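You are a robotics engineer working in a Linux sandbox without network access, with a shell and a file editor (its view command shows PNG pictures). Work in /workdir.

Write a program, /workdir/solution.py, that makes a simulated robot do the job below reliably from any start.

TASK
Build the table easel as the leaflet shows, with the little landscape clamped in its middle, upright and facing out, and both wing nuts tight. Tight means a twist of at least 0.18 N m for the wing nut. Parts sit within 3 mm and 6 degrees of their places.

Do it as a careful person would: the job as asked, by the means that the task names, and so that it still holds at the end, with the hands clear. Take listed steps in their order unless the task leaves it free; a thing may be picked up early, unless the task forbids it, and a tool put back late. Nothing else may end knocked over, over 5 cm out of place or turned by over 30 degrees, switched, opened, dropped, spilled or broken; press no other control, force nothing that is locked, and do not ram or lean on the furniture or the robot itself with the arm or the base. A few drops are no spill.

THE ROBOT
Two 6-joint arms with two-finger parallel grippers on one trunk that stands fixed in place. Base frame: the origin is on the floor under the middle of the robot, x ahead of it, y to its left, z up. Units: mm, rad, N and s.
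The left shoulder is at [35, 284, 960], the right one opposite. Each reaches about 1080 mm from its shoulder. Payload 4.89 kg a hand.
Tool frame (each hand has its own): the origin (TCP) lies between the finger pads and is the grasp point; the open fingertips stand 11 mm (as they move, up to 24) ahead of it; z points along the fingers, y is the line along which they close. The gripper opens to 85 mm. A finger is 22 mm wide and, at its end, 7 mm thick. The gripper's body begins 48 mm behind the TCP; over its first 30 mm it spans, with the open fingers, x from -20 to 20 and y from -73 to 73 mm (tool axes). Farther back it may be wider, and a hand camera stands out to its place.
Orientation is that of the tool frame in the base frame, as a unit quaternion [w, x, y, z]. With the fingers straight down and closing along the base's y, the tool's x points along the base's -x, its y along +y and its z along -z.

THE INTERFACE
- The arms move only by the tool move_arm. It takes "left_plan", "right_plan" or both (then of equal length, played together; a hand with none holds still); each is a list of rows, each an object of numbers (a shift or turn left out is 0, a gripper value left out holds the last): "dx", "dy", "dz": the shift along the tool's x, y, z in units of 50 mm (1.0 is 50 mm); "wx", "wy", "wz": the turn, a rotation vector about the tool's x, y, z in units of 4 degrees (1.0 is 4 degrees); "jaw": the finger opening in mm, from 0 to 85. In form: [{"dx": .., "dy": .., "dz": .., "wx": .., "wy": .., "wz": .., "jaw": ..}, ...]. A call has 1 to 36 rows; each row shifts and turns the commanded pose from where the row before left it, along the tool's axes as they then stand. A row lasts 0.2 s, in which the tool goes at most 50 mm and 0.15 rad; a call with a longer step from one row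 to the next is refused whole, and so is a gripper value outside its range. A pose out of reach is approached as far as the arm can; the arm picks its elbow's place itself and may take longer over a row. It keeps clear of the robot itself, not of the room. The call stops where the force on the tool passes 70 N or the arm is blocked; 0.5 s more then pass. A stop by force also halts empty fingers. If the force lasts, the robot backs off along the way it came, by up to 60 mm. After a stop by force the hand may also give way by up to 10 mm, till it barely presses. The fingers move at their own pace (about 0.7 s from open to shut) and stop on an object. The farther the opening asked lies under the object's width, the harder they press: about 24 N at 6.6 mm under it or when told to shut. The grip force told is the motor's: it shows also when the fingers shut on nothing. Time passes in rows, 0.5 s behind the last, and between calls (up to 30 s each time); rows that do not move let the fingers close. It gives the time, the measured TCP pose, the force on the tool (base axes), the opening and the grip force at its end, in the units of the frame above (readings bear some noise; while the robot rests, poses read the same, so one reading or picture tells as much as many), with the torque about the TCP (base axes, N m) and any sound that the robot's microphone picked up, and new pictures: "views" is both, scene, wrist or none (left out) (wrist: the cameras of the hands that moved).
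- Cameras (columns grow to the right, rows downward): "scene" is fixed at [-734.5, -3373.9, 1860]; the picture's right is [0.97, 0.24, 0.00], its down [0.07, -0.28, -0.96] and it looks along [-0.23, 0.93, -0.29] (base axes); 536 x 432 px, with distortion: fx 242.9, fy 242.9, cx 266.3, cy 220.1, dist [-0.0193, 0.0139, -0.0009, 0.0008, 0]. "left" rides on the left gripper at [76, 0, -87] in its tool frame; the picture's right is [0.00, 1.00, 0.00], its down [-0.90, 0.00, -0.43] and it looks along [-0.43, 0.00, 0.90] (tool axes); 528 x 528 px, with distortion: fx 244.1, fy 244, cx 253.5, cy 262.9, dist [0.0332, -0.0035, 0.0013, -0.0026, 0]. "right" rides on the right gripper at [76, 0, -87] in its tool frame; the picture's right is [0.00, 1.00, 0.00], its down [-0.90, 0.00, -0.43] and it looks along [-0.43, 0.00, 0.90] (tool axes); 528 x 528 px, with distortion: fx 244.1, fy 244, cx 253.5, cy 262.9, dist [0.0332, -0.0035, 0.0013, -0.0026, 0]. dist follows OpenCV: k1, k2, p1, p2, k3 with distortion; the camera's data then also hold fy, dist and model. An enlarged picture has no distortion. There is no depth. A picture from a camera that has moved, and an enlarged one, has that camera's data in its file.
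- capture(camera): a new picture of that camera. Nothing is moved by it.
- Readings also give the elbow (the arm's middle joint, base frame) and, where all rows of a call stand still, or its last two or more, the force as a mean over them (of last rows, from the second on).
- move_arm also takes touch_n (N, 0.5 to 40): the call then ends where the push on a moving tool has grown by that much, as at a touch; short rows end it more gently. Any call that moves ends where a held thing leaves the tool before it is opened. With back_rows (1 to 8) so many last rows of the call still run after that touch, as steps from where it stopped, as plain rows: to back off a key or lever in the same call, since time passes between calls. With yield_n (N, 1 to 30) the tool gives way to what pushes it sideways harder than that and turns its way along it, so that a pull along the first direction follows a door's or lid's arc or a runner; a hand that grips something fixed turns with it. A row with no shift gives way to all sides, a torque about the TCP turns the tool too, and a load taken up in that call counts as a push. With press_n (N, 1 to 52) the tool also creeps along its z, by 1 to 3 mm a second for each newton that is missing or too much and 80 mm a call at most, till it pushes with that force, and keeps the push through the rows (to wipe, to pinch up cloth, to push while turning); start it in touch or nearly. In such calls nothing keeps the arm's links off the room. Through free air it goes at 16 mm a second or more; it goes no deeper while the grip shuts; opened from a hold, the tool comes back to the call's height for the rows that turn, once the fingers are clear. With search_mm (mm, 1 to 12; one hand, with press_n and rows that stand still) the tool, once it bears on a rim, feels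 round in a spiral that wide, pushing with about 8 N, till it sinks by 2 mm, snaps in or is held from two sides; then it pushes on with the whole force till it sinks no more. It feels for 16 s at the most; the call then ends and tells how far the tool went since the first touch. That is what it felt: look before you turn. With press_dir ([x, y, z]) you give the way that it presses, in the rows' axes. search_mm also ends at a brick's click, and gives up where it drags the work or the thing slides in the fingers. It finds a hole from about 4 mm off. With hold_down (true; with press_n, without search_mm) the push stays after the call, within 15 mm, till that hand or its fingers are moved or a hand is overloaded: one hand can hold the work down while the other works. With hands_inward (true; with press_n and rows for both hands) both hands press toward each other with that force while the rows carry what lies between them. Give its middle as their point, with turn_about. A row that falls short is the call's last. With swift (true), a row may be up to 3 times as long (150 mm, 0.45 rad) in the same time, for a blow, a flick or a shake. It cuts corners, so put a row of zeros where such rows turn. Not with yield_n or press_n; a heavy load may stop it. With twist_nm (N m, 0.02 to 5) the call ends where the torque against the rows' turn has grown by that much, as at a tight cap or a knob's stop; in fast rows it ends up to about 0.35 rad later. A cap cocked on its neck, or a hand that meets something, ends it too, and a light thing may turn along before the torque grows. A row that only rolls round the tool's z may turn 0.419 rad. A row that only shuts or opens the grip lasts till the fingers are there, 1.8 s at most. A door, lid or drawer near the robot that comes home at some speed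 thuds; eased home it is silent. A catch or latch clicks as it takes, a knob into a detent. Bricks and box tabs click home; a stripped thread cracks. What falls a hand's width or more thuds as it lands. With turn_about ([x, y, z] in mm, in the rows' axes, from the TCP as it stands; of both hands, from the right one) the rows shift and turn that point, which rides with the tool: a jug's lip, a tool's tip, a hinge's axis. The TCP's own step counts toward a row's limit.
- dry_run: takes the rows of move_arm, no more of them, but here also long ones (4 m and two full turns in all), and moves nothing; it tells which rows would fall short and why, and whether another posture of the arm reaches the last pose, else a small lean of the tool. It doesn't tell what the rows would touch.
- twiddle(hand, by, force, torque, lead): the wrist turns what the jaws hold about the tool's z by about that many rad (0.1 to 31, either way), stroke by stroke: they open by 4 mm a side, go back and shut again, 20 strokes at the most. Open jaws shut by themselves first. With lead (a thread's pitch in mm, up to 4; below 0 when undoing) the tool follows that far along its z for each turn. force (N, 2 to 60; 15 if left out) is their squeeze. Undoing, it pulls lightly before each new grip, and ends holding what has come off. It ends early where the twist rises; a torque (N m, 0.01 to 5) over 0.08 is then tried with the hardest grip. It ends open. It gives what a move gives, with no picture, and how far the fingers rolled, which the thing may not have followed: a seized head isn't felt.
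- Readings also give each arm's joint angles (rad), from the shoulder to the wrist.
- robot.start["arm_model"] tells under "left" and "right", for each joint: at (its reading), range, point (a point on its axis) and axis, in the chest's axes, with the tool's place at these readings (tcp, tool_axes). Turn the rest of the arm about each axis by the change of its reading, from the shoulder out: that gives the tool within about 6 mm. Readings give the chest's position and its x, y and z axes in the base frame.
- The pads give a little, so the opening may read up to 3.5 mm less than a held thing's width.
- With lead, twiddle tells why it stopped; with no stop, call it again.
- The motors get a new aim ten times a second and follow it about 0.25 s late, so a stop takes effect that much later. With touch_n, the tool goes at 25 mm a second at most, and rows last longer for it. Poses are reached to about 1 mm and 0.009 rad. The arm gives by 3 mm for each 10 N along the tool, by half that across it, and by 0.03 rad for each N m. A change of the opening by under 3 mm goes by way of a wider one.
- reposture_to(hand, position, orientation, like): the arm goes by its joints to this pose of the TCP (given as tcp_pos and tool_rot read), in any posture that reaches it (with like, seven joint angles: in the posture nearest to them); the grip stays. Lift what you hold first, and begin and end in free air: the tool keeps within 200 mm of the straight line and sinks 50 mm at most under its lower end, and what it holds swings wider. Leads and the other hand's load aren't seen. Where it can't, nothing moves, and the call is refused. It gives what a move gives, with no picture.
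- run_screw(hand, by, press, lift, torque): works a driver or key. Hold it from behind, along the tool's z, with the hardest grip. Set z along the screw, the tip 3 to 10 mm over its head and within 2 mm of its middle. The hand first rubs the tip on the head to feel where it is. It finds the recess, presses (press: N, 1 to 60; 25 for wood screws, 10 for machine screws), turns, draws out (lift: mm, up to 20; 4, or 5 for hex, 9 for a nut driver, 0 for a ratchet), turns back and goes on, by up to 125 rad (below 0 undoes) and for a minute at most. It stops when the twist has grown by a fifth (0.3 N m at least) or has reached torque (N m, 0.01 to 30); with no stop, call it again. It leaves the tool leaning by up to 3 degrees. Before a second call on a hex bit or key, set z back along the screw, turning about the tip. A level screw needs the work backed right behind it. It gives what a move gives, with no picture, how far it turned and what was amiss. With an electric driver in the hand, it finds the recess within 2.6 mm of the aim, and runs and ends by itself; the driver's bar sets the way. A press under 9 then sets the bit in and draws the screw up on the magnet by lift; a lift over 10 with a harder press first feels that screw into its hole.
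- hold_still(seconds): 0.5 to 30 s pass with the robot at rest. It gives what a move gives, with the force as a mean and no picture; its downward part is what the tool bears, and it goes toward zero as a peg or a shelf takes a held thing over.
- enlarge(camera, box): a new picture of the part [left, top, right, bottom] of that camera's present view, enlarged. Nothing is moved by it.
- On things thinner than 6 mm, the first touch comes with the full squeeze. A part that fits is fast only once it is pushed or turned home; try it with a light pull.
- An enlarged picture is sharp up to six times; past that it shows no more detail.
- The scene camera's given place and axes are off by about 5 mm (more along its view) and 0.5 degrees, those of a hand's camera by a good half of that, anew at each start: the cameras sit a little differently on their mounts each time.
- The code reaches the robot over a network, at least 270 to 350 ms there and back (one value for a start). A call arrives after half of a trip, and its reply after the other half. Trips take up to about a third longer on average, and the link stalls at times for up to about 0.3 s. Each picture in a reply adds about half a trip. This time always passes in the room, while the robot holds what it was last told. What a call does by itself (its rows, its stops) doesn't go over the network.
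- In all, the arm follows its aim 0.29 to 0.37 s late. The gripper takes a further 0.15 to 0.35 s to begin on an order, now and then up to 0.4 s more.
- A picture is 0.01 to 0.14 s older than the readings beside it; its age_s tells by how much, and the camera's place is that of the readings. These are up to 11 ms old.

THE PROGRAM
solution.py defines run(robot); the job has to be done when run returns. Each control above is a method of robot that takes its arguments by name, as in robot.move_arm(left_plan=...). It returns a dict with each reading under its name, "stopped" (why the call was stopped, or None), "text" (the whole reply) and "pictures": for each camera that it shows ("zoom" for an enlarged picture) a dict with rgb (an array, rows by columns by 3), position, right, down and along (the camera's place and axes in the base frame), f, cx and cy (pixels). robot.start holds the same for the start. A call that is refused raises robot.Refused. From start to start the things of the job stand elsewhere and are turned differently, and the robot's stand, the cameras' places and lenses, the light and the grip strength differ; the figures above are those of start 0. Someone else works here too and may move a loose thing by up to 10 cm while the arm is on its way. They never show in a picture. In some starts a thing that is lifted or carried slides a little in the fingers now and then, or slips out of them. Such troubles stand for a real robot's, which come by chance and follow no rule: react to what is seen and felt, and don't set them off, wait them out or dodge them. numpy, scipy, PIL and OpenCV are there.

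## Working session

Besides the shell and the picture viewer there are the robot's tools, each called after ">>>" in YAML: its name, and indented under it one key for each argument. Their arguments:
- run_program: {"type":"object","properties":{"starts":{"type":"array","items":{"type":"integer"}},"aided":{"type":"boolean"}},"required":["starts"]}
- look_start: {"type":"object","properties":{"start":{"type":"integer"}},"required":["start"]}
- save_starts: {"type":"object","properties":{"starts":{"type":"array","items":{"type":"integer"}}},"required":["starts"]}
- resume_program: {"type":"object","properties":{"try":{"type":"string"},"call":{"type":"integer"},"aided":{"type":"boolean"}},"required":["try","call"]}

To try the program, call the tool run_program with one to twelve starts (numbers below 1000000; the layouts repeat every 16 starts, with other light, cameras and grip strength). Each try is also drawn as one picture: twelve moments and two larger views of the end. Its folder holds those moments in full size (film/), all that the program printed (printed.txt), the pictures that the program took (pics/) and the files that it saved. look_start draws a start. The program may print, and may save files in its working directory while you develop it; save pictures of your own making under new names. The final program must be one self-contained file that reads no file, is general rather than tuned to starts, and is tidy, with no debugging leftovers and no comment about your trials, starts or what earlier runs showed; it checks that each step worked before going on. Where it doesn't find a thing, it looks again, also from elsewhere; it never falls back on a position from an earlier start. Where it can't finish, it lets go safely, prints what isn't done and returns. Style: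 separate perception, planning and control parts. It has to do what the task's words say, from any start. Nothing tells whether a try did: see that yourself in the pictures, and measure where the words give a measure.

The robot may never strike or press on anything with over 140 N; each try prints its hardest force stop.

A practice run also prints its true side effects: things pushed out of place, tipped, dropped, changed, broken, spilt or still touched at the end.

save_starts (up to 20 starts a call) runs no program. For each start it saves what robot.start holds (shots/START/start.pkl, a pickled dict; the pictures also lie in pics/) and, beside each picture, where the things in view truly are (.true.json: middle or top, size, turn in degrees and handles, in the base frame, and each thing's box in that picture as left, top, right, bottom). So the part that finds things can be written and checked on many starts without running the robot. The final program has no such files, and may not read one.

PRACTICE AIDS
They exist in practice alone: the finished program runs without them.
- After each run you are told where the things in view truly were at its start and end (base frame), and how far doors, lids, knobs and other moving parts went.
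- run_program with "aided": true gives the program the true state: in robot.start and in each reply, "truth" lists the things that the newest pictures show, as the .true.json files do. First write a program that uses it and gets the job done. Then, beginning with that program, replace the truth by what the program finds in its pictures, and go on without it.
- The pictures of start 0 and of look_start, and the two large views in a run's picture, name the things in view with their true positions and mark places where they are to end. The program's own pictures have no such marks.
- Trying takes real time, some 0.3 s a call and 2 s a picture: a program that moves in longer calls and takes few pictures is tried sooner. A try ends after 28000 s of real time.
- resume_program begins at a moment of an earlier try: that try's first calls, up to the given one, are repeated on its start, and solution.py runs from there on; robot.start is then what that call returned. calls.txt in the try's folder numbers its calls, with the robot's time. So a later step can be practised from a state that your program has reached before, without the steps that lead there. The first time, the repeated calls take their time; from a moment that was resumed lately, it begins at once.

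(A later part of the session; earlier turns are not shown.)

```bash
cd /workdir; cat src/c_vision.py src/d_detect.py
```

```text
# ======================================================================================
# Perception, part 1: pictures, and fitting a shape's edges to them.
# ======================================================================================

def fingertip_reach(opening):
    """How far the fingertips stand ahead of the TCP; they swing forward as they shut."""
    swing = math.asin(opening / 114.3 - 0.087)
    return 11.0 + 53.5 * (math.cos(swing) - math.cos(41 * DEG))


def gripper_shape(opening):
    """What of the gripper can come between its own camera and the work, in the tool frame."""
    shape = Shape()
    tip, pad = fingertip_reach(opening), opening / 2
    shape.solid(box_corners((-20, 20), (-36, 36), (-100, -48)))
    for side in (-1, 1):
        shape.solid(np.vstack([box_corners((-11, 11), (side * pad, side * (pad + 7)), (tip,)),
                               box_corners((-11, 11), (side * pad, side * (pad + 14)), (tip - 8, tip - 38))]))
        shape.solid(np.vstack([box_corners((-19, 19), (side * pad, side * (pad + 30)), (tip - 36,)),
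                               box_corners((-19, 19), (side * 6, side * 72), (-80,))]))
    return shape


class Mount:
    """Where a hand's camera sits: as the robot gives it, and the correction found for it."""

    def __init__(self, tool, picture):
        self.given = inv(tool) @ self.given_pose(picture)
        self.correction = np.eye(4)
        self.lens = picture
        self.table_colour = None

    @staticmethod
    def given_pose(picture):
        return pose_from_axes([picture["right"], picture["down"], picture["along"]], picture["position"])

    @property
    def camera(self):
        return self.given @ self.correction


def project(lens, local):
    """Pixels of points given in the camera's frame."""
    depth = np.maximum(local[..., 2], 1.0)
    x, y = local[..., 0] / depth, local[..., 1] / depth
    if "dist" in lens:
        k1, k2, p1, p2, k3 = lens["dist"]
        r2 = np.minimum(x * x + y * y, 4.0)
        gain = 1 + r2 * (k1 + r2 * (k2 + r2 * k3))
        x, y = (x * gain + 2 * p1 * x * y + p2 * (r2 + 2 * x * x),
                y * gain + p1 * (r2 + 2 * y * y) + 2 * p2 * x * y)
    return np.stack([lens["f"] * x + lens["cx"], lens.get("fy", lens["f"]) * y + lens["cy"]], axis=-1)


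def sample(image, pixels):
    pixels = pixels.astype(np.float32)
    return cv2.remap(image, pixels[..., 0], pixels[..., 1], cv2.INTER_LINEAR, borderMode=cv2.BORDER_REPLICATE)


class View:
    """A hand camera's picture, with its place and its colour gradients."""

    def __init__(self, picture, mount, opening):
        self.lens, self.mount = picture, mount
        self.tool = Mount.given_pose(picture) @ inv(mount.given)
        self.gripper = gripper_shape(opening)
        self.lab = cv2.cvtColor(np.asarray(picture["rgb"], np.float32) / 255, cv2.COLOR_RGB2LAB)
        smooth = cv2.GaussianBlur(self.lab, (0, 0), 0.8)
        self.gx = cv2.Sobel(smooth, cv2.CV_32F, 1, 0, scale=1 / 8)
        self.gy = cv2.Sobel(smooth, cv2.CV_32F, 0, 1, scale=1 / 8)

    @property
    def pose(self):
        return self.tool @ self.mount.camera

    @property
    def eye(self):
        return self.pose[:3, 3]

    def chroma(self):
        logs = np.log(cv2.GaussianBlur(np.float32(self.lens["rgb"]), (0, 0), 0.6) + 8)
        return logs[..., ::2] - logs[..., 1:2]

    def clear(self):
        """A mask of the pixels that the gripper leaves free."""
        mask = np.pad(1 - self.covered([(self.gripper, self.tool)])[1:-1, 1:-1], 1)
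        return cv2.erode(mask, np.ones((7, 7)))

    def covered(self, blockers):
        """A mask of the pixels that show these (shape, pose) pairs."""
        mask = np.zeros(self.lab.shape[:2], np.float32)
        for shape, pose in blockers:
            for solid in shape.solids:
                corners = np.clip(self.pixels(apply(pose, solid.corners)), -2e4, 2e4)
                cv2.fillConvexPoly(mask, cv2.convexHull(np.rint(corners).astype(np.int32)), 1)
        return mask

    def pixels(self, points):
        return project(self.lens, apply(inv(self.pose), points))

    def shows(self, points, blockers=()):
        """Which points lie in the picture, clear of the gripper and of the (shape, pose) blockers."""
        local = apply(inv(self.pose), points)
        pixels = project(self.lens, local)
        height, width = self.lab.shape[:2]
        seen = (local[:, 2] > 20) & (pixels > 4).all(axis=1) & (pixels < (width - 5, height - 5)).all(axis=1)
        for shape, pose, margin in [(self.gripper, self.tool, 1.0)] + [(s, p, -0.3) for s, p in blockers]:
            back = inv(pose)
            seen[seen] = ~shape.hides(apply(back, points[seen]), apply(back, self.eye), margin)
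        return seen


class Edges:
    """A shape's visible edge points in one view, and how edge-like the picture is across each."""

    CONTRAST = 1.5
    BEVEL = 0.3    # mm by which an edge may seem to lie off, however close the view

    def __init__(self, shape, pose, view, blockers=()):
        self.view = view
        points, tangents, weights = shape.outline(apply(inv(pose), view.eye))
        seen = view.shows(apply(pose, points), blockers)
        points, tangents, weights = points[seen], tangents[seen], weights[seen]
        pixels = view.pixels(apply(pose, points))
        along = view.pixels(apply(pose, points + 0.1 * tangents)) - pixels
        self.points, self.pixels = points, pixels
        self.normals = unit(along)[:, ::-1] * (1, -1)
        self.weights = weights * self.distinct(tangents)
        steps = [view.pixels(apply(pose, points + 0.1 * axis)) - pixels for axis in np.eye(3)]
        self.pull = np.stack([(step * self.normals).sum(axis=1) / 0.1 for step in steps], axis=1)
        self.slopes = np.c_[self.pull, np.cross(points, self.pull)]
        scale = np.median(np.linalg.norm(self.pull, axis=1)) if len(points) else 0.0
        self.slack = max(1.0, self.BEVEL * scale)
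        self.trust = 1 / (1 + 4 * (self.BEVEL * scale) ** 2)

    def distinct(self, tangents):
        """Less weight for edges that nearly fall together in the picture, as they blur each other."""
        weights = np.ones(len(self.points))
        if len(weights) > 1:
            a, b = cKDTree(self.pixels).query_pairs(9, output_type="ndarray").T
            across = np.abs(((self.pixels[a] - self.pixels[b]) * self.normals[a]).sum(axis=1))
            apart = np.linalg.norm(np.cross(self.points[a] - self.points[b], tangents[a]), axis=1)
            close = (np.abs((self.normals[a] * self.normals[b]).sum(axis=1)) > 0.95) & (across < 3) & (apart > 1.2)
            weights[a[close]] = weights[b[close]] = 0.3
        return weights

    def strength(self, reach):
        """Gradient across the edge, less that along it, from -reach to reach pixels off each point."""
        offsets = np.arange(-reach, reach + 1)
        spots = self.pixels[:, None] + offsets[:, None] * self.normals[:, None]
        tangent = (self.normals[:, ::-1] * (1, -1))[:, None]
        gx, gy = (sum(sample(g, spots + k * tangent) for k in (-1.5, 0, 1.5)) / 3
                  for g in (self.view.gx, self.view.gy))
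        nx, ny = self.normals[:, 0, None, None], self.normals[:, 1, None, None]
        across = np.linalg.norm(gx * nx + gy * ny, axis=2)
        return np.maximum(across - np.linalg.norm(gy * nx - gx * ny, axis=2), 0)

    def peaks(self, reach):
        """Offsets (pixels) and scores (0 to 1) of the sharp edges across each point."""
        strength = self.strength(reach + 3)
        far_before, before, middle, after, far_after = (
            strength[:, 3 + k:strength.shape[1] - 3 + k] for k in (-3, -1, 0, 1, 3))
        height = np.maximum(middle - 0.8 * np.minimum(far_before, far_after), 0)
        scores = np.where((middle >= before) & (middle > after), height / (height + self.CONTRAST), 0)
        fine = 0.5 * (before - after) / np.minimum(before + after - 2 * middle, -1e-6)
        return np.arange(-reach, reach + 1) + np.clip(fine, -0.5, 0.5), scores

    def match(self, spread):
        """For each point the offset of the likeliest edge within about the spread, and its score."""
        spread *= self.slack
        offsets, scores = self.peaks(math.ceil(2 * spread))
        best = (scores * np.exp(-0.5 * (offsets / spread) ** 2)).argmax(axis=1)
        rows = np.arange(len(best))
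        return offsets[rows, best], scores[rows, best]


def visible_edges(shape, pose, views, blockers):
    edges = [Edges(shape, pose, view, blockers) for view in views]
    return [e for e in edges if len(e.points)]


def search_pose(shape, pose, views, freedom, blockers):
    """Coarse step: of many poses drawn from the freedom, the one with most edges under the outline."""
    random = np.random.default_rng(0)
    tables = []
    for edges in visible_edges(shape, pose, views, blockers):
        slopes = edges.slopes @ freedom
        spread = np.linalg.norm(slopes, axis=1)
        reach = int(np.clip(3 * np.percentile(spread, 80), 4, 120))
        tables.append((slopes, edges.peaks(reach)[1], edges.weights, reach, np.median(spread)))
    best = np.zeros((1, freedom.shape[1]))
    for scatter in (1.2, 0.4, 0.15):
        draws = np.repeat(best, 2400 // len(best), axis=0)
        draws = np.vstack([best, draws + scatter * random.normal(size=draws.shape)])
        total = np.zeros(len(draws))
        for slopes, scores, weights, reach, spread in tables:
            width = max(1.0, 0.15 * scatter * spread)
            bump = -0.3 * (np.arange(-math.ceil(2 * width), math.ceil(2 * width) + 1) / width) ** 2
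            wide = np.maximum(ndimage.grey_dilation(scores, structure=0.5 * bump[None]), 0)
            columns = np.clip(np.rint(draws @ slopes.T).astype(int) + reach, 0, 2 * reach)
            total += wide[np.arange(len(wide)), columns] @ weights
        total *= 1 - 0.006 * (draws ** 2).sum(axis=1)
        best = draws[np.argsort(-total)[:24]]
    return best[0]


def robust_weights(offsets, scores, edges, spread):
    return edges.trust * edges.weights * scores ** 2 / (1 + (2 * offsets / spread / edges.slack) ** 2) ** 2


def fit_pose(shape, guess, views, freedom, blockers=(), search=True):
    """The pose near the guess at which the shape's edges lie on those of the pictures.

    The columns of freedom are the twists (in the shape's frame) by which the guess may be off.
    """
    amount = search_pose(shape, guess, views, freedom, blockers) if search else np.zeros(freedom.shape[1])
    for spread in (4.0, 3.0, 2.0, 1.5, 1.2):
        matrix, vector = np.eye(len(amount)), -amount
        for edges in visible_edges(shape, guess @ twist_pose(freedom @ amount), views, blockers):
            offsets, scores = edges.match(spread)
            slopes = edges.slopes @ freedom
            weighted = slopes.T * robust_weights(offsets, scores, edges, spread)
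            matrix, vector = matrix + weighted @ slopes, vector + weighted @ offsets
        amount = amount + np.linalg.solve(matrix, vector)
    return guess @ twist_pose(freedom @ amount)


def agreement(shape, pose, views, blockers=(), credit=0.0):
    """The share of the outline that lies on an edge, in the direction where it is least.

    Credit counts as so many points found, for a thing that is trusted to be there while it is hidden.
    """
    total, found = (2 + credit) * np.eye(2), credit * np.eye(2)
    for edges in visible_edges(shape, pose, views, blockers):
        offsets, scores = edges.match(1.5)
        hit = np.clip(scores / 0.3, 0, 1) * (np.abs(offsets) < 1.8 * edges.slack)
        total = total + (edges.normals.T * edges.weights) @ edges.normals
        found = found + (edges.normals.T * edges.weights * hit) @ edges.normals
    return np.linalg.eigvals(np.linalg.solve(total, found)).real.min()


def freedom_in(frame, shifts, turns):
    """Freedom for fit_pose: shifts (mm) and turns (degrees) along the axes of a frame on the shape."""
    axes, origin = frame[:3, :3].T, frame[:3, 3]
    columns = [np.r_[axis, 0, 0, 0] * size for axis, size in zip(axes, shifts) if size]
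    columns += [np.r_[np.cross(origin, axis), axis] * size * DEG for axis, size in zip(axes, turns) if size]
    return np.array(columns).T


# ======================================================================================
# Perception, part 2: finding things on the table, and calibrating a camera on them.
# ======================================================================================

def ramp(value, low, high):
    return np.clip((value - low) / (high - low), 0, 1)


def hues(view):
    """How much redder and how much bluer than the table each pixel is, as logarithms."""
    return cv2.split(view.chroma - view.mount.table_colour)


def brassy(view):
    red, blue = hues(view)
    return ramp(blue + 1.5 * np.maximum(red - 0.05, 0), -0.15, -0.5) * ramp(red, -0.3, -0.2)


def papery(view):
    red, blue = hues(view)
    return ramp(blue - red, 0.18, 0.32) * ramp(red, -0.45, -0.35) * ramp(view.lab[..., 0], 25, 40)


def painted(view):
    """The blues and greens of the landscape, which neither wood nor bare canvas has."""
    return ramp(hues(view)[0], -0.3, -0.42)


def vivid(view):
    """Colours far from the line on which those of paper and of all woods lie."""
    red, blue = hues(view)
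    along = np.clip(0.6 * red - 0.8 * blue, -0.35, 0.25)
    return ramp(np.hypot(red - 0.6 * along, blue + 0.8 * along), 0.15, 0.3)


class Ground:
    """A square grid over the table, onto which pictures are laid at a chosen height."""

    def __init__(self, centre, radius, cell=2.5):
        self.cell = cell
        steps = np.arange(-radius, radius, cell)
        self.xy = np.stack(np.meshgrid(steps, steps), axis=-1) + centre[:2]

    def level(self, z):
        return np.dstack([self.xy, np.full(self.xy.shape[:2], z)])

    def laid(self, view, z, image):
        """An image of the view as it falls on the level z, and how well each cell is seen."""
        local = apply(inv(view.pose), self.level(z))
        pixels = project(view.lens, local)
        steepness = np.maximum(view.eye[2] - z, 0) / np.linalg.norm(local, axis=2)
        return sample(image, pixels), sample(view.clear, pixels) * (local[..., 2] > 20) * steepness ** 3

    def fused(self, views, z, images, blockers=()):
        """The mean of the views' images on a level, leaving out what the blockers hide."""
        total, weights = 0.0, 0.03
        for view, image in zip(views, images):
            values, weight = self.laid(view, z, image)
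            weight = weight * (1 - self.laid(view, z, view.covered(blockers))[0])
            total, weights = total + weight * values, weights + weight
        return np.float32(total / weights)

    def edge_field(self, views, z):
        """How edge-like the views find each cell on a level: a complex number at twice the edge's angle."""
        total, weights = 0.0, 0.1
        for view in views:
            lab, weight = self.laid(view, z, view.lab)
            slope = cv2.Sobel(lab, cv2.CV_32F, 1, 0, scale=1 / 8) + 1j * cv2.Sobel(lab, cv2.CV_32F, 0, 1, scale=1 / 8)
            field = -(slope ** 2).sum(axis=2)
            total, weights = total + weight * field / (np.abs(field) + 9.0), weights + weight
        return ndimage.gaussian_filter(np.complex64(total / weights), 0.6)

    def mean_under(self, image, offsets, yaw):
        """For each cell, the image's mean over these offsets (mm) from it, turned by the yaw."""
        cells = np.rint(apply(turn("z", yaw), offsets)[:, :2] / self.cell).astype(int)
        pad, size = np.abs(cells).max(), len(image)
        padded, total = np.pad(image, pad), np.zeros_like(image)
        for column, row in cells + pad:
            total += padded[row:row + size, column:column + size]
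        return total / len(cells)

    def best_places(self, score_at, yaws, z, count):
        """The poses at the highest local maxima of a score over cells and yaws."""
        best, best_yaw = np.zeros(self.xy.shape[:2], np.float32), np.zeros(self.xy.shape[:2])
        for yaw in yaws:
            score = score_at(yaw)
            best_yaw[score > best] = yaw
            best = np.maximum(best, score)
        tops = np.argwhere((best >= ndimage.maximum_filter(best, round(60 / self.cell))) & (best > 0))
        tops = [tuple(top) for top in tops[np.argsort(-best[tuple(tops.T)])[:count]]]
        return [shift(*self.xy[top], z) @ turn("z", best_yaw[top]) for top in tops]


def table_height(views, centre):
    """The level on which two views agree best."""
    ground = Ground(centre, 350, 3.0)
    levels = np.arange(450.0, min(view.eye[2] for view in views) - 200, 4.0)
    scores = []
    for z in levels:
        (a, seen_a), (b, seen_b) = (ground.laid(view, z, view.lab) for view in views)
        a, b = (np.tanh((lab - cv2.GaussianBlur(lab, (0, 0), 2.0)) / 1.5) for lab in (a, b))
        both = cv2.erode(np.float32(np.minimum(seen_a, seen_b) > 0.2), np.ones((9, 9)))[..., None]
        scores.append((a * b * both).sum() / math.sqrt((a * a * both).sum() * (b * b * both).sum() + 1e5))
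    return levels[np.argmax(scores)]


def outline_places(shape, rest, yaws, views, ground, table, count):
    """Places on the table where the top edges of a shape, resting so, lie on edges of the views."""
    points, tangents = apply(rest, shape.points), shape.tangents @ rest[:3, :3].T
    top = points[:, 2].max()
    sides = []
    for axis in (0, 1):
        edge = points[(points[:, 2] > top - 3.0) & (np.abs(tangents[:, axis]) > 0.9)]
        edge = edge[np.unique(np.rint(edge[:, :2] / np.roll((7.0, 2.0), axis)), axis=0, return_index=True)[1]]
        sides += [(1 - 2 * axis, edge[side * edge[:, 1 - axis] > 0]) for side in (-1, 1)]
    field = ground.edge_field(views, table + top)

    def score_at(yaw):
        along = np.float32((field * np.complex64(np.exp(-2j * yaw * DEG))).real)
        return math.prod(ground.mean_under(np.maximum(sign * along, 0), edge, yaw) + 0.02 for sign, edge in sides)

    return ground.best_places(score_at, yaws, table, count)


def patch_places(image, inside, outsides, yaws, ground, table, count):
    """Places on the table where an image is high on the inside points and low on each group outside."""
    def score_at(yaw):
        around = [ground.mean_under(image, points, yaw) for points in outsides]
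        return ground.mean_under(image, inside, yaw) - np.max(around, axis=0) - 0.05

    return ground.best_places(score_at, yaws, table, count)


def nut_places(views, ground, table, count, blockers):
    image = ground.fused(views, table + 9, map(brassy, views), blockers)
    inside = np.vstack([circle((0, 0, 0), 5, 8), box_corners((-15, -12, -9, 9, 12, 15), (0,), (0,))])
    outsides = [box_corners((-4, 0, 4), (-10.5, 10.5), (0,)), circle((0, 0, 0), 28, 12)]
    return patch_places(image, inside, outsides, range(0, 180, 15), ground, table, count)


def leaflet_places(views, ground, table, count, blockers):
    """Places where paper begins along a line that has the robot before it."""
    image = ground.fused(views, table, map(papery, views), blockers)
    along = np.linspace(-200, 200, 21)
    front = box_corners(along, (-106,), (0,))
    outsides = [np.vstack([front[::2], box_corners((-240, -222, 222, 240), (-90, -80), (0,))]), front]
    inside = box_corners(along, (-88, -62), (0,))
    x, y = ground.xy.mean(axis=(0, 1))
    return patch_places(image, inside, outsides, math.atan2(y, x) / DEG + np.arange(-180, 0, 3), ground, table, count)


def table_colour(views, centre, table):
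    """The commonest chroma on the table around a point."""
    laid = [Ground(centre, 200, 5.0).laid(view, table, view.chroma) for view in views]
    return np.median(np.vstack([chroma[weight > 0.05] for chroma, weight in laid]), axis=0)


def vivid_patches(views, ground, table, blockers):
    """Points of the table that large things of vivid colours stand on or hide: other people's things."""
    coloured = np.uint8(ground.fused(views, table + 20, map(vivid, views), blockers) > 0.4)
    labels, count = ndimage.label(cv2.dilate(coloured, np.ones((round(28 / ground.cell),) * 2)))
    mask = np.zeros_like(coloured)
    for label in range(1, count + 1):
        cells = np.argwhere((labels == label) & (coloured > 0))[:, ::-1]
        if len(cells) * ground.cell ** 2 > 2500:
            cv2.fillConvexPoly(mask, cv2.convexHull(np.int32(cells)), 1)
    return ground.xy[mask > 0]


def colour_share(test, pose, points, views, blockers):
    """How much of a colour the views show at these points of a thing, or None if they hardly show them."""
    total = weights = 0.0
    for view in views:
        spots = apply(pose, points)
        pixels = view.pixels(spots[view.shows(spots, blockers)])
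        if len(pixels) > 2:
            breadth = np.linalg.svd(pixels - pixels.mean(axis=0), compute_uv=False).min()
            total, weights = total + breadth * sample(test(view), pixels[None]).mean(), weights + breadth
    return total / weights if weights > 0.02 * np.linalg.norm(np.ptp(points, axis=0)) else None


def calibrate(mount, shape, pose, views, freedom, blockers=()):
    """Correct a camera's mount so that all its views show the shape at one pose. Returns that pose."""
    spread = np.r_[np.full(3, 4.0), np.full(3, 0.3 * DEG)]
    loose = freedom_in(np.eye(4), (5, 5, 5), (0.4, 0.4, 0.8))
    seen_at = [fit_pose(shape, pose, [view], loose, blockers) for view in views]
    size = 6 + freedom.shape[1]
    for reach in (2.0, 3.0, 2.5, 2.0, 1.5):
        matrix, vector = np.eye(size), np.r_[-pose_twist(mount.correction) / spread, np.zeros(size - 6)]
        for view, own in zip(views, seen_at):
            for edges in visible_edges(shape, own, [view], blockers):
                offsets, scores = edges.match(reach)
                found = edges.pixels + offsets[:, None] * edges.normals
                misses = ((found - view.pixels(apply(pose, edges.points))) * edges.normals).sum(axis=1)
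                local = inv(view.pose) @ pose
                pull = edges.pull @ local[:3, :3].T
                slopes = np.c_[-np.c_[pull, np.cross(apply(local, edges.points), pull)] * spread,
                               edges.slopes @ freedom]
                weighted = slopes.T * robust_weights(offsets, scores, edges, reach) * 0.12
                matrix, vector = matrix + weighted @ slopes, vector + weighted @ misses
        step = np.linalg.solve(matrix, vector)
        mount.correction = mount.correction @ twist_pose(step[:6] * spread)
        pose = pose @ twist_pose(freedom @ step[6:])
        seen_at = [pose] * len(views)
    return pose
```

```bash
cd /workdir; cat src/d_scene.py src/e_planning.py
```

```text
# ======================================================================================
# Perception, part 3: what is known of the things on the table.
# ======================================================================================

class Thing:
    """A part or other thing; its pose is None while it is lost or in a hand."""

    def __init__(self, kind):
        self.kind, self.shape = kind, SHAPES[kind]
        self.pose = None
        self.seat = None
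        self.rest = RESTS[kind][0]

    @property
    def corners(self):
        return apply(self.pose, self.shape.corners)

    @property
    def middle(self):
        return (self.corners.min(axis=0) + self.corners.max(axis=0)) / 2


def upright_frame(shape, pose):
    """In the shape's frame: a frame under its middle with the axes of the robot's base."""
    corners = apply(pose, shape.corners)
    return inv(pose) @ shift(*corners.mean(axis=0)[:2], corners[:, 2].min())


def sliding(shape, pose, distance, angle, height=0.0):
    """The freedom of a thing that may have slid and turned on the table."""
    return freedom_in(upright_frame(shape, pose), (distance, distance, height), (0, 0, angle))


def best_views(shape, pose, views, blockers, count=4):
    """The views that show most of a shape, largest."""
    def worth(view):
        edges = Edges(shape, pose, view, blockers)
        return np.linalg.norm(edges.pull, axis=1).sum()
    return sorted(views, key=worth, reverse=True)[:count] if len(views) > count else views


class Scene:
    """The table, the things on it, and the room that they leave."""

    CLUTTER_HEIGHT = 115.0
    LIKE = 0.62
    MARKS = {"upright": (brassy, 0.25, box_corners((-1, 1), (-1, 1), (250, 256, 262))),
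             "nut": (brassy, 0.25, np.vstack([circle((0, 0, 10.8), 5.5, 6), box_corners((-13, 13), (0,), (12, 15))])),
             "canvas": (painted, 0.25, box_corners((-60, -20, 20, 60), (-8.2,), (40, 70, 100))),
             "leaflet": (papery, 0.7, np.array([(x, 0.362 * z - 97, z) for x in range(-190, 200, 38)
                                                for z in (15, 90, 165, 240)]))}

    def __init__(self, headroom, elbowroom):
        self.headroom = headroom    # the height under which all counts as taken until the table is surveyed
        self.elbowroom = elbowroom  # and how far an arm may reach until the leaflet has shown where the wall is
        self.table = None
        self.clutter = self.patch = None
        self.uneven = []            # points of the table where a part would not lie flat
        self.holder_empty = False
        kinds = "base canvas holder leaflet ledge clamp rail upright upright nut nut".split()
        self.things = [Thing(kind) for kind in kinds]
        self.base, self.canvas, self.holder, self.leaflet = self.things[:4]

    def of_kind(self, kind):
        return [thing for thing in self.things if thing.kind == kind]

    def placed(self, but=()):
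        return [thing for thing in self.things if thing.pose is not None and thing not in but]

    def easel(self):
        return [self.base] + [thing for thing in self.things if thing.seat is not None]

    def move_easel(self, pose):
        """Note a new pose of the base; the mounted parts go along."""
        motion = pose @ inv(self.base.pose)
        for part in self.easel():
            part.pose = motion @ part.pose

    def face_from_leaflet(self):
        """The base is the same both ways round: call the side away from the leaflet its front."""
        if self.base.pose[:3, 1] @ self.leaflet.pose[:3, 1] < 0:
            self.base.pose = self.base.pose @ turn("z", 180)

    def open_seats(self, kind):
        taken = [thing.seat[:3, 3] for thing in self.of_kind(kind) if thing.seat is not None]
        return [seat for seat in SEATS[kind] if not any(np.allclose(seat[:3, 3], spot) for spot in taken)]

    def seat_pose(self, kind, seat, spot):
        """Where a seat is, going by the parts that bear it, and of the two studs by that nearer to the spot."""
        if kind == "upright":
            return self.base.pose @ seat
        if kind == "canvas":
            ledge = self.of_kind("ledge")[0]
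            pose = ledge.pose @ inv(ledge.seat) @ seat
            return pose @ shift(x=-(inv(self.base.pose) @ pose)[0, 3])
        posts = sorted(self.of_kind("upright"), key=lambda post: post.seat[0, 3])
        tips = [apply(post.pose, (0, 0, STUD_TIP)) for post in posts]
        across = self.of_kind("clamp")[0].pose[:3, 0] if kind == "rail" else tips[1] - tips[0]
        frame = shift(*np.mean(tips, axis=0)) @ turn("z", math.atan2(across[1], across[0]) / DEG) @ shift(z=-STUD_Z)
        if kind in ("rail", "nut"):
            near = np.argmin([np.linalg.norm(tip - spot) for tip in tips])
            frame[:3, 3] += tips[near] - apply(frame, (posts[near].seat[0, 3], 0, STUD_Z))
        return frame @ seat

    def blockers(self, *but):
        return [(thing.shape, thing.pose) for thing in self.placed(but)]

    def gaps(self, spheres, ignore=()):
        """Each sphere's clearance."""
        points = spheres[..., :3].reshape(-1, 3)
        gaps = points[:, 2] - (self.table if self.clutter is not None else self.headroom)
        if "table" in ignore:
            gaps += 1000
        for thing in self.placed(ignore):
            local = apply(inv(thing.pose), points)
            near = (np.maximum(thing.shape.low - local, local - thing.shape.high) < 90).all(axis=1)
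            for solid in thing.shape.solids if near.any() else ():
                gaps[near] = np.minimum(gaps[near], solid.clearance(local[near]))
            if thing is self.leaflet:
                gaps = np.minimum(gaps, 110 - local[:, 1])
        if self.clutter is not None:
            above = points[:, 2] - self.table - self.CLUTTER_HEIGHT
            low = above < 90
            beside = self.clutter.query(points[low, :2], distance_upper_bound=90)[0]
            gaps[low] = np.minimum(gaps[low], np.hypot(np.maximum(above[low], 0), beside) - 2)
        return gaps.reshape(spheres.shape[:-1]) - spheres[..., 3]

    def mark_ground(self):
        """Note the patch of the table that the things have shown to be there."""
        corners = np.vstack([thing.corners for thing in self.placed([self.leaflet])])[:, :2]
        self.patch = ConvexHull(corners).equations

    def overhang(self, points):
        """How far each point lies outside the patch."""
        return (points[..., :2] @ self.patch[:, :2].T + self.patch[:, 2]).max(axis=-1)

    def supports(self, thing, poses):
        """At which of these poses the middle half of a thing lies over the patch."""
        core = (thing.shape.corners + thing.shape.corners.mean(axis=0)) / 2
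        return self.overhang(np.einsum("nij,kj->nki", poses[:, :3, :3], core) + poses[:, None, :3, 3]).max(axis=1) < 0

    def spots(self, thing):
        """Points of the patch with some room around them for a thing."""
        points = Ground(self.base.middle, 500, 22.0).level(self.table).reshape(-1, 3)
        points = points[self.overhang(points) < -10]
        for spot in self.uneven:
            points = points[np.linalg.norm(points - spot, axis=1) > 70]
        return points[self.gaps(np.c_[points + 10 * UP, 0 * points[:, 0]], [thing, "table"]) > 20]

    def map_clutter(self, views):
        ground = Ground(self.base.middle, 640, 4.0)
        patches = vivid_patches(views, ground, self.table, self.blockers())
        self.clutter = cKDTree(np.vstack([patches, ground.xy[0, 0] - 1e4]))

    def is_taken(self, thing, pose):
        """Whether the thing, at this pose, would lie in another."""
        points = apply(pose, thing.shape.points[::5] * 0.8 + thing.shape.corners.mean(axis=0) * 0.2)
        inside = np.zeros(len(points), bool)
        for other in self.placed([thing, self.holder]):
            for solid in other.shape.solids:
                inside |= solid.clearance(apply(inv(other.pose), points)) < 2.0
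        return inside.mean() > 0.12

    def likeness(self, thing, pose, views):
        """How well the views bear out the thing at a pose, from 0 to 1: by its edges, and its colour if it tells."""
        blockers = self.blockers(thing)
        score = agreement(thing.shape, pose, best_views(thing.shape, pose, views, blockers), blockers)
        if thing is self.leaflet:
            score = min(1.0, 1.6 * score)
        if thing.kind in self.MARKS:
            test, full, points = self.MARKS[thing.kind]
            opaque = [(thing.shape, pose)] if thing in (self.canvas, self.leaflet) else []
            share = colour_share(test, pose, points, views, blockers + opaque)
            score *= 0.8 if share is None else 0.5 + 0.5 * ramp(share, 0.4 * full, full)
        return score

    def places(self, thing, rest, views, centre, radius):
        blockers = self.blockers(thing)
        if thing is self.leaflet:
            return leaflet_places(views, Ground(centre, radius + 100, 4.0), self.table, 4, blockers)
        if thing.kind == "nut":
            return nut_places(views, Ground(centre, radius), self.table, 7, blockers)
        yaws = np.arange(0, 360 if thing.kind in ONE_SIDED else 180, 2.5)
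        places = outline_places(thing.shape, rest, yaws, views, Ground(centre, radius), self.table, 7)
        return places + [place @ turn("z", 180) for place in places if thing.kind in ONE_SIDED]

    def fit_resting(self, thing, guess, views):
        """The pose near a guess at which the views show a thing that rests on the table."""
        distance, angle = {"nut": (3, 8), "leaflet": (10, 1.5)}.get(thing.kind, (3, 1.5))
        blockers = self.blockers(thing)
        return fit_pose(thing.shape, guess, best_views(thing.shape, guess, views, blockers),
                        sliding(thing.shape, guess, distance, angle), blockers)

    def candidates(self, thing, views, centre, radius):
        """Poses on the table at which the views may show a thing, as (likeness, pose), best first."""
        in_holder = thing is self.canvas and not self.holder_empty
        rests = [shift(z=HOLDER_FLOOR)] if in_holder else RESTS[thing.kind]
        guesses = [place @ rest for rest in rests for place in self.places(thing, rest, views, centre, radius)]
        poses = [self.fit_resting(thing, guess, views) for guess in guesses if not self.is_taken(thing, guess)]
        return sorted(((self.likeness(thing, pose, views), pose) for pose in poses), key=first, reverse=True)

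    def find(self, things, views, centre, radius):
        """Look for the lost ones of these things. Returns those that are still lost."""
        for kind in dict.fromkeys(thing.kind for thing in things if thing.pose is None):
            lost = [thing for thing in things if thing.kind == kind and thing.pose is None]
            for likeness, pose in self.candidates(lost[0], views, centre, radius):
                if lost and likeness > self.LIKE and not self.is_taken(lost[0], pose):
                    self.put(lost.pop(0), pose)
        return [thing for thing in things if thing.pose is None]

    def put(self, thing, pose):
        """Note where a loose thing lies. The canvas's holder is under it until it is first taken out."""
        thing.pose = pose
        thing.rest = max(RESTS[thing.kind], key=lambda rest: rest[2, :3] @ pose[2, :3])
        if thing is self.canvas and not self.holder_empty:
            self.holder.pose = raised(pose, -HOLDER_FLOOR)


# ======================================================================================
# Planning, part 1: the arms' kinematics, clearances and routes.
# ======================================================================================

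POINTING_DOWN = np.diag([1.0, -1.0, -1.0, 1.0])


def chain(a, b, count, radius):
    """Spheres (x, y, z, radius) from a to b, for one pair of points or a batch of them."""
    a, b = np.asarray(a, float), np.asarray(b, float)
    centres = np.stack([a + (b - a) * k for k in np.linspace(0, 1, count)], axis=-2)
    return np.concatenate([centres, np.full(centres.shape[:-1] + (1,), float(radius))], axis=-1)


@functools.lru_cache(maxsize=64)
def hand_spheres(opening):
    """The gripper and its camera as spheres in the tool frame."""
    tip, pad = fingertip_reach(opening), opening / 2
    spheres = [chain((0, 0, -120), (0, 0, -180), 4, 41), chain((0, -20, -67), (0, 20, -67), 3, 21),
               chain((0, -20, -90), (0, 20, -90), 3, 26), chain((-46, 0, -95), (-46, 0, -110), 2, 17),
               chain((82, 0, -100), (82, 0, -100), 1, 22), chain((45, 0, -117), (62, 0, -109), 2, 11)]
    for side in (-1, 1):
        spheres.append(chain((-7.5, side * (pad + 3.5), tip - 3.7), (7.5, side * (pad + 3.5), tip - 3.7), 4, 3.7))
        for x in (-1, 1):
            spheres += [chain((5 * x, side * (pad + 7), tip - 15), (5 * x, side * (pad + 7), tip - 35), 3, 7),
                        chain((6 * x, side * (pad + 23), tip - 47), (6 * x, side * 58, tip - 98), 5, 10),
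                        chain((11 * x, side * (pad + 9), tip - 45), (11 * x, side * 15, -75), 3, 9)]
    return np.vstack(spheres)


@functools.lru_cache(maxsize=None)
def shape_spheres(shape):
    """Points all over a part, as spheres of no size."""
    points = np.vstack([shape.corners, shape.points])
    _, picked = np.unique(np.rint(points / 14), axis=0, return_index=True)
    return np.c_[points[picked], np.zeros(len(picked))]


def carried(poses, spheres):
    """Spheres given in a moving frame, at each of its poses."""
    centres = np.einsum("nij,kj->nki", poses[:, :3, :3], spheres[:, :3]) + poses[:, None, :3, 3]
    return np.concatenate([centres, np.broadcast_to(spheres[:, 3:], centres.shape[:2] + (1,))], axis=2)


def sphere_gaps(a, b):
    """For each step, the least gap between two sets of spheres."""
    p, q = a[..., :3], b[..., :3].swapaxes(1, 2)
    squares = (p * p).sum(axis=2, keepdims=True) + (q * q).sum(axis=1, keepdims=True) - 2 * p @ q
    return ((np.sqrt(np.abs(squares)) - b[:, None, :, 3]).min(axis=2) - a[..., 3]).min(axis=1)


class Kinematics:
    """One six-joint arm, in the posture with its elbow up and its wrist outward."""

    def __init__(self, model, chest):
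        points, axes = np.array(model["point"]) + chest, np.array(model["axis"])
        across = axes[1]
        self.foot, self.side = points[0], np.sign(axes[0][2])
        self.upper = np.linalg.norm(np.cross(points[3] - points[1], across))
        self.fore = np.linalg.norm(np.cross(points[4] - points[3], across))
        self.offset = abs((points[5] - points[0]) @ across)
        self.link = abs((points[6] - points[5]) @ axes[5])
        self.hand = abs((np.array(model["tcp"]) + chest - points[5]) @ axes[6])
        self.limits = np.delete(np.array(model["range"]), 2, axis=0) + (0.04, -0.04)
        self.limits[2] = 0.22, 2.76
        self.limits[4] = 0.45, 2.48

    def forward(self, joints):
        """Tool poses and the spheres of the links, for a batch of joint angles."""
        q = np.atleast_2d(joints).T[:, :, None]
        out = np.hstack([np.cos(q[0]), np.sin(self.side * q[0]), 0 * q[0]])
        inward = self.side * np.cross(UP, out)
        elbow = self.foot + self.upper * (np.sin(q[1]) * out + np.cos(q[1]) * UP)
        start = elbow + self.fore * (np.sin(q[1] + q[2]) * out + np.cos(q[1] + q[2]) * UP)
        pitch = q[1] + q[2] - q[3]
        link = np.cos(pitch) * out - np.sin(pitch) * UP
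        z = -(np.cos(pitch) * UP + np.sin(pitch) * out) * np.sin(q[4]) + inward * np.cos(q[4])
        x = -link * np.cos(q[5]) - np.cross(z, link) * np.sin(self.side * q[5])
        second = start + self.offset * inward
        third = second + self.link * link
        poses = np.tile(np.eye(4), (len(z), 1, 1))
        poses[:, :3] = np.stack([x, np.cross(z, x), z, third + self.hand * z], axis=2)
        foot = self.foot + 0 * out
        trunk = np.hstack([chain(foot - 130 * UP, foot, 3, 68),
                           chain(foot + 138 * inward, elbow + 138 * inward, 7, 60),
                           chain(elbow, elbow + 70 * inward, 2, 62)])
        wrist = np.hstack([chain(start - 15 * inward, second, 4, 46), chain(second - 20 * link, third, 4, 46),
                           chain(third - 20 * z, third + 35 * z, 2, 45)])
        return poses, trunk, chain(elbow, start, 9, 46), wrist

    def tool(self, joints):
        return self.forward(joints)[0][0]

    def spheres(self, joints):
        """The whole arm, roughly, with its hand and camera."""
        poses, *links = self.forward(joints)
        hand = np.vstack([chain((0, 0, -20), (0, 0, -140), 3, 70), (82, 0, -100, 25)])
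        return np.vstack([link[0] for link in links] + [carried(poses, hand)[0]])

    def solve(self, pose):
        """The joint angles for a tool pose, or None where it is out of reach."""
        x, z = pose[:3, 0], pose[:3, 2]
        third = pose[:3, 3] - self.hand * z - self.foot
        radius = math.hypot(third[0], third[1])
        if radius < self.offset + 25:
            return None
        bearing = math.atan2(third[1], third[0]) - self.side * math.asin(self.offset / radius)
        out = np.array([math.cos(bearing), math.sin(bearing), 0.0])
        swing = math.acos(np.clip(self.side * (out[0] * z[1] - out[1] * z[0]), -1, 1))
        pitch = math.atan2(-z @ out, -z[2])
        link = math.cos(pitch) * out - math.sin(pitch) * UP
        ahead, high = (third - self.link * link) @ out, (third - self.link * link)[2]
        bend = (ahead ** 2 + high ** 2 - self.upper ** 2 - self.fore ** 2) / (2 * self.upper * self.fore)
        if abs(bend) > 1:
            return None
        elbow = math.acos(bend)
        shoulder = math.atan2(ahead, high) - math.atan2(self.fore * math.sin(elbow), self.upper + self.fore * bend)
        roll = self.side * math.atan2(pose[:3, 1] @ link, -x @ link)
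        joints = np.array([self.side * bearing, shoulder, elbow, shoulder + elbow - pitch, swing, roll])
        return joints if ((joints >= self.limits[:, 0]) & (joints <= self.limits[:, 1])).all() else None

    def trace(self, poses):
        """Joint angles for a row of close tool poses, as far as the arm can follow them."""
        joints = []
        for pose in poses:
            solved = self.solve(pose)
            if solved is None or joints and np.abs(solved - joints[-1]).max() > 0.5:
                break
            joints.append(solved)
        return np.array(joints)


def between(a, b, step, angle):
    """Poses from a to b, both included, at most a step (mm) and an angle (degrees) apart."""
    twist = pose_twist(inv(a) @ b)
    count = max(1, math.ceil(np.linalg.norm(twist[:3]) / step), math.ceil(np.linalg.norm(twist[3:]) / DEG / angle))
    return [a @ twist_pose(twist * k / count) for k in range(count + 1)]


def through(poses, step, angle):
    """Poses along straight moves through these poses."""
    return poses[:1] + [pose for a, b in zip(poses, poses[1:]) for pose in between(a, b, step, angle)[1:]]


class Planner:
    """Clearances and routes for one arm, among the things of the scene and the other arm."""

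    STAND = Solid(box_corners((-140, 160), (-530, 530), (745, 797)))
    MAST = chain((-40, 0, 820), (-40, 0, 1560), 12, 60)
    MARGIN = 22.0
    FOLDED = (-0.2, 1.6, 1.4, math.pi / 2)
    PARKED = np.array([-0.5, -0.3, 1.1, 0.8, math.pi / 2, 0.0])
    SWEEP = np.array([1, 1, 0.6, 0.5, 0.4, 0.2])    # about how far the hand goes with each joint, in m

    def __init__(self, hand, other, scene):
        self.hand, self.other, self.scene = hand, other, scene
        self.arm = hand.arm

    def clearance(self, joints, opening, load=None, ignore=(), other_aside=False):
        """The least gap at each set of joint angles. The load is a (shape, pose in the hand) pair."""
        poses, trunk, forearm, wrist = self.arm.forward(joints)
        hand = carried(poses, hand_spheres(opening))
        if load is not None:
            hand = np.hstack([hand, carried(poses @ load[1], shape_spheres(load[0]))])
        moving = np.hstack([hand, wrist, forearm])
        whole = np.hstack([moving, trunk[:, 3:]])
        other = self.other.arm.spheres(self.PARKED if other_aside else self.other.joints)
        reach = (np.linalg.norm(moving[..., :2] - self.arm.foot[:2], axis=2) + moving[..., 3]).max(axis=1)
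        return np.min([self.scene.gaps(moving, ignore).min(axis=1),
                       (self.scene.elbowroom if self.scene.leaflet.pose is None else math.inf) - reach,
                       (self.STAND.clearance(moving[..., :3]) - moving[..., 3]).min(axis=1) - 6,
                       sphere_gaps(whole, self.MAST[None]),
                       sphere_gaps(whole, other[None]) - 35,
                       sphere_gaps(hand, np.hstack([trunk, forearm[:, :-1]])) - 30,
                       sphere_gaps(wrist, trunk) - 20], axis=0)

    def lowest(self, joints, opening):
        """The height of the lowest point of the hand and wrist."""
        poses, _, _, wrist = self.arm.forward(joints)
        spheres = np.hstack([carried(poses, hand_spheres(opening)), wrist])
        return (spheres[..., 2] - spheres[..., 3]).min()

    def exits(self, pose, room):
        """Ways out from a tool pose that close in on nothing, as (length, joint angles), shortest first.

        They lead back along the fingers or not, then up, and inward too where the reach demands it.
        """
        inward = unit((self.arm.foot - pose[:3, 3]) * (1, 1, 0))
        exits = {}
        for back, share in itertools.product((0, 72), (0.0, 0.3, 0.8)):
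            corner = pose @ shift(z=-back)
            path = [pose @ shift(z=-step) for step in range(0, back, 12)]
            path += [shift(*(height * (UP + share * inward))) @ corner for height in range(0, 372, 12)]
            joints = self.arm.trace(path)
            if len(joints):
                gaps = room(joints)
                clear = np.logical_and.accumulate(gaps >= min(gaps[0] - 2.0, self.MARGIN)).sum()
                for steps in (0, 4, 9, 15, 22, 30):
                    if back // 12 + steps < clear:
                        exits.setdefault(back + 12 * steps, joints[:back // 12 + steps + 1])
        return sorted(exits.items(), key=first)

    def route(self, goal, opening, load=None):
        """Joint angles along a clear way from where the arm is to a tool pose, or None."""
        room = functools.partial(self.clearance, opening=opening, load=load)
        starts = self.exits(self.hand.aim, room) or [(0, self.hand.joints[None])]
        ends = self.exits(goal, room)
        for (_, out), (_, back) in sorted(itertools.product(starts, ends), key=lambda pair: pair[0][0] + pair[1][0]):
            way = self.extended(out, back[-1], room)
            if way is not None:
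                return np.vstack([way, back[-2::-1]])
        return self.detour([way for _, way in starts], [way for _, way in ends], room) if ends else None

    def extended(self, way, joints, room):
        """A way, led on to these joint angles, or None if that is not passable."""
        link = np.linspace(way[-1], joints, 2 + int(np.abs((joints - way[-1]) * self.SWEEP).max() / 0.02))
        return np.vstack([way[:-1], link]) if self.passable(link, room) else None

    def detour(self, starts, ends, room):
        """A route by way of scattered postures, the nearest first: ways grow from both ends till two meet."""
        random = np.random.default_rng(0)
        a, b = starts[0][0], ends[0][0]
        folded = np.r_[(a[0] + b[0]) / 2, self.FOLDED, (a[5] + b[5]) / 2]
        stops = random.dirichlet((0.6, 0.6, 0.6), 700) @ np.array([a, b, folded]) + random.normal(0, 0.25, (700, 6))
        stops = np.clip(stops, *self.arm.limits.T)
        level = self.arm.forward(np.vstack([a, b, stops]))[0][:, 2, 2]
        stops = stops[level[2:] < level[:2].max() + 0.2]
        stops = stops[room(stops) > self.MARGIN + 10]
        for stop in sorted(stops, key=lambda stop: self.apart(a, stop) + self.apart(stop, b))[::2]:
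            grown = []
            for ways in starts, ends:
                nearest = sorted(ways, key=lambda way: self.apart(way[-1], stop))[:2]
                way = next((way for way in (self.extended(way, stop, room) for way in nearest) if way is not None), None)
                if way is not None:
                    ways.append(way)
                    grown.append(way)
            if len(grown) == 2:
                return self.shortened(np.vstack([grown[0], grown[1][-2::-1]]), room)
        return None

    def shortened(self, way, room):
        """A way with its needless bends cut off."""
        for share in (0.1, 0.25, 0.4, 0.55):
            start = int(share * len(way))
            for end in range(int(0.9 * len(way)), start + 4, -max(3, len(way) // 8)):
                cut = self.extended(way[:start + 1], way[end], room)
                if cut is not None:
                    way = np.vstack([cut, way[end + 1:]])
                    break
        return way

    def passable(self, joints, room):
        """Whether a way keeps the margin. Near its ends it may have less, but must not close in."""
        points = self.arm.forward(joints)[0][:, :3, 3]
        needed = np.full(len(joints), self.MARGIN)
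        for point, gap in zip(points[[0, -1]], room(joints[[0, -1]])):
            needed = np.minimum(needed, gap - 2.0 + 0.15 * np.maximum(np.linalg.norm(points - point, axis=1) - 40, 0))
        return all((room(joints[k::4]) >= needed[k::4]).all() for k in (0, 2, 1, 3) if k < len(joints))

    def view_pose(self, target, bearing, slant, distance):
        """A tool pose whose camera sees the target from this bearing, slanted from the vertical."""
        frame = turn("z", bearing) @ POINTING_DOWN @ turn("y", -max(0.0, slant - 20))
        way = apply(turn("z", bearing) @ turn("y", slant), UP)
        return shift(*(target + distance * way - apply(frame, self.hand.mount.camera[:3, 3]))) @ frame

    def view_poses(self, target, distances, slants, bearings=range(0, 360, 30)):
        """The clear ones of these view poses, as (tool pose, joint angles)."""
        poses = [self.view_pose(target, *spot) for spot in itertools.product(bearings, slants, distances)]
        solved = [(pose, q) for pose, q in ((pose, self.arm.solve(pose)) for pose in poses) if q is not None]
        if not solved:
            return []
        gaps = self.clearance([q for _, q in solved], 85.0, other_aside=True)
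        return [pair for pair, gap in zip(solved, gaps) if gap > self.MARGIN]

    def apart(self, a, b):
        """A measure of how far the arm has to move between two sets of joint angles."""
        return float(np.abs(a - b) @ self.SWEEP)

    def travel(self, joints):
        return self.apart(self.hand.joints, joints)
```

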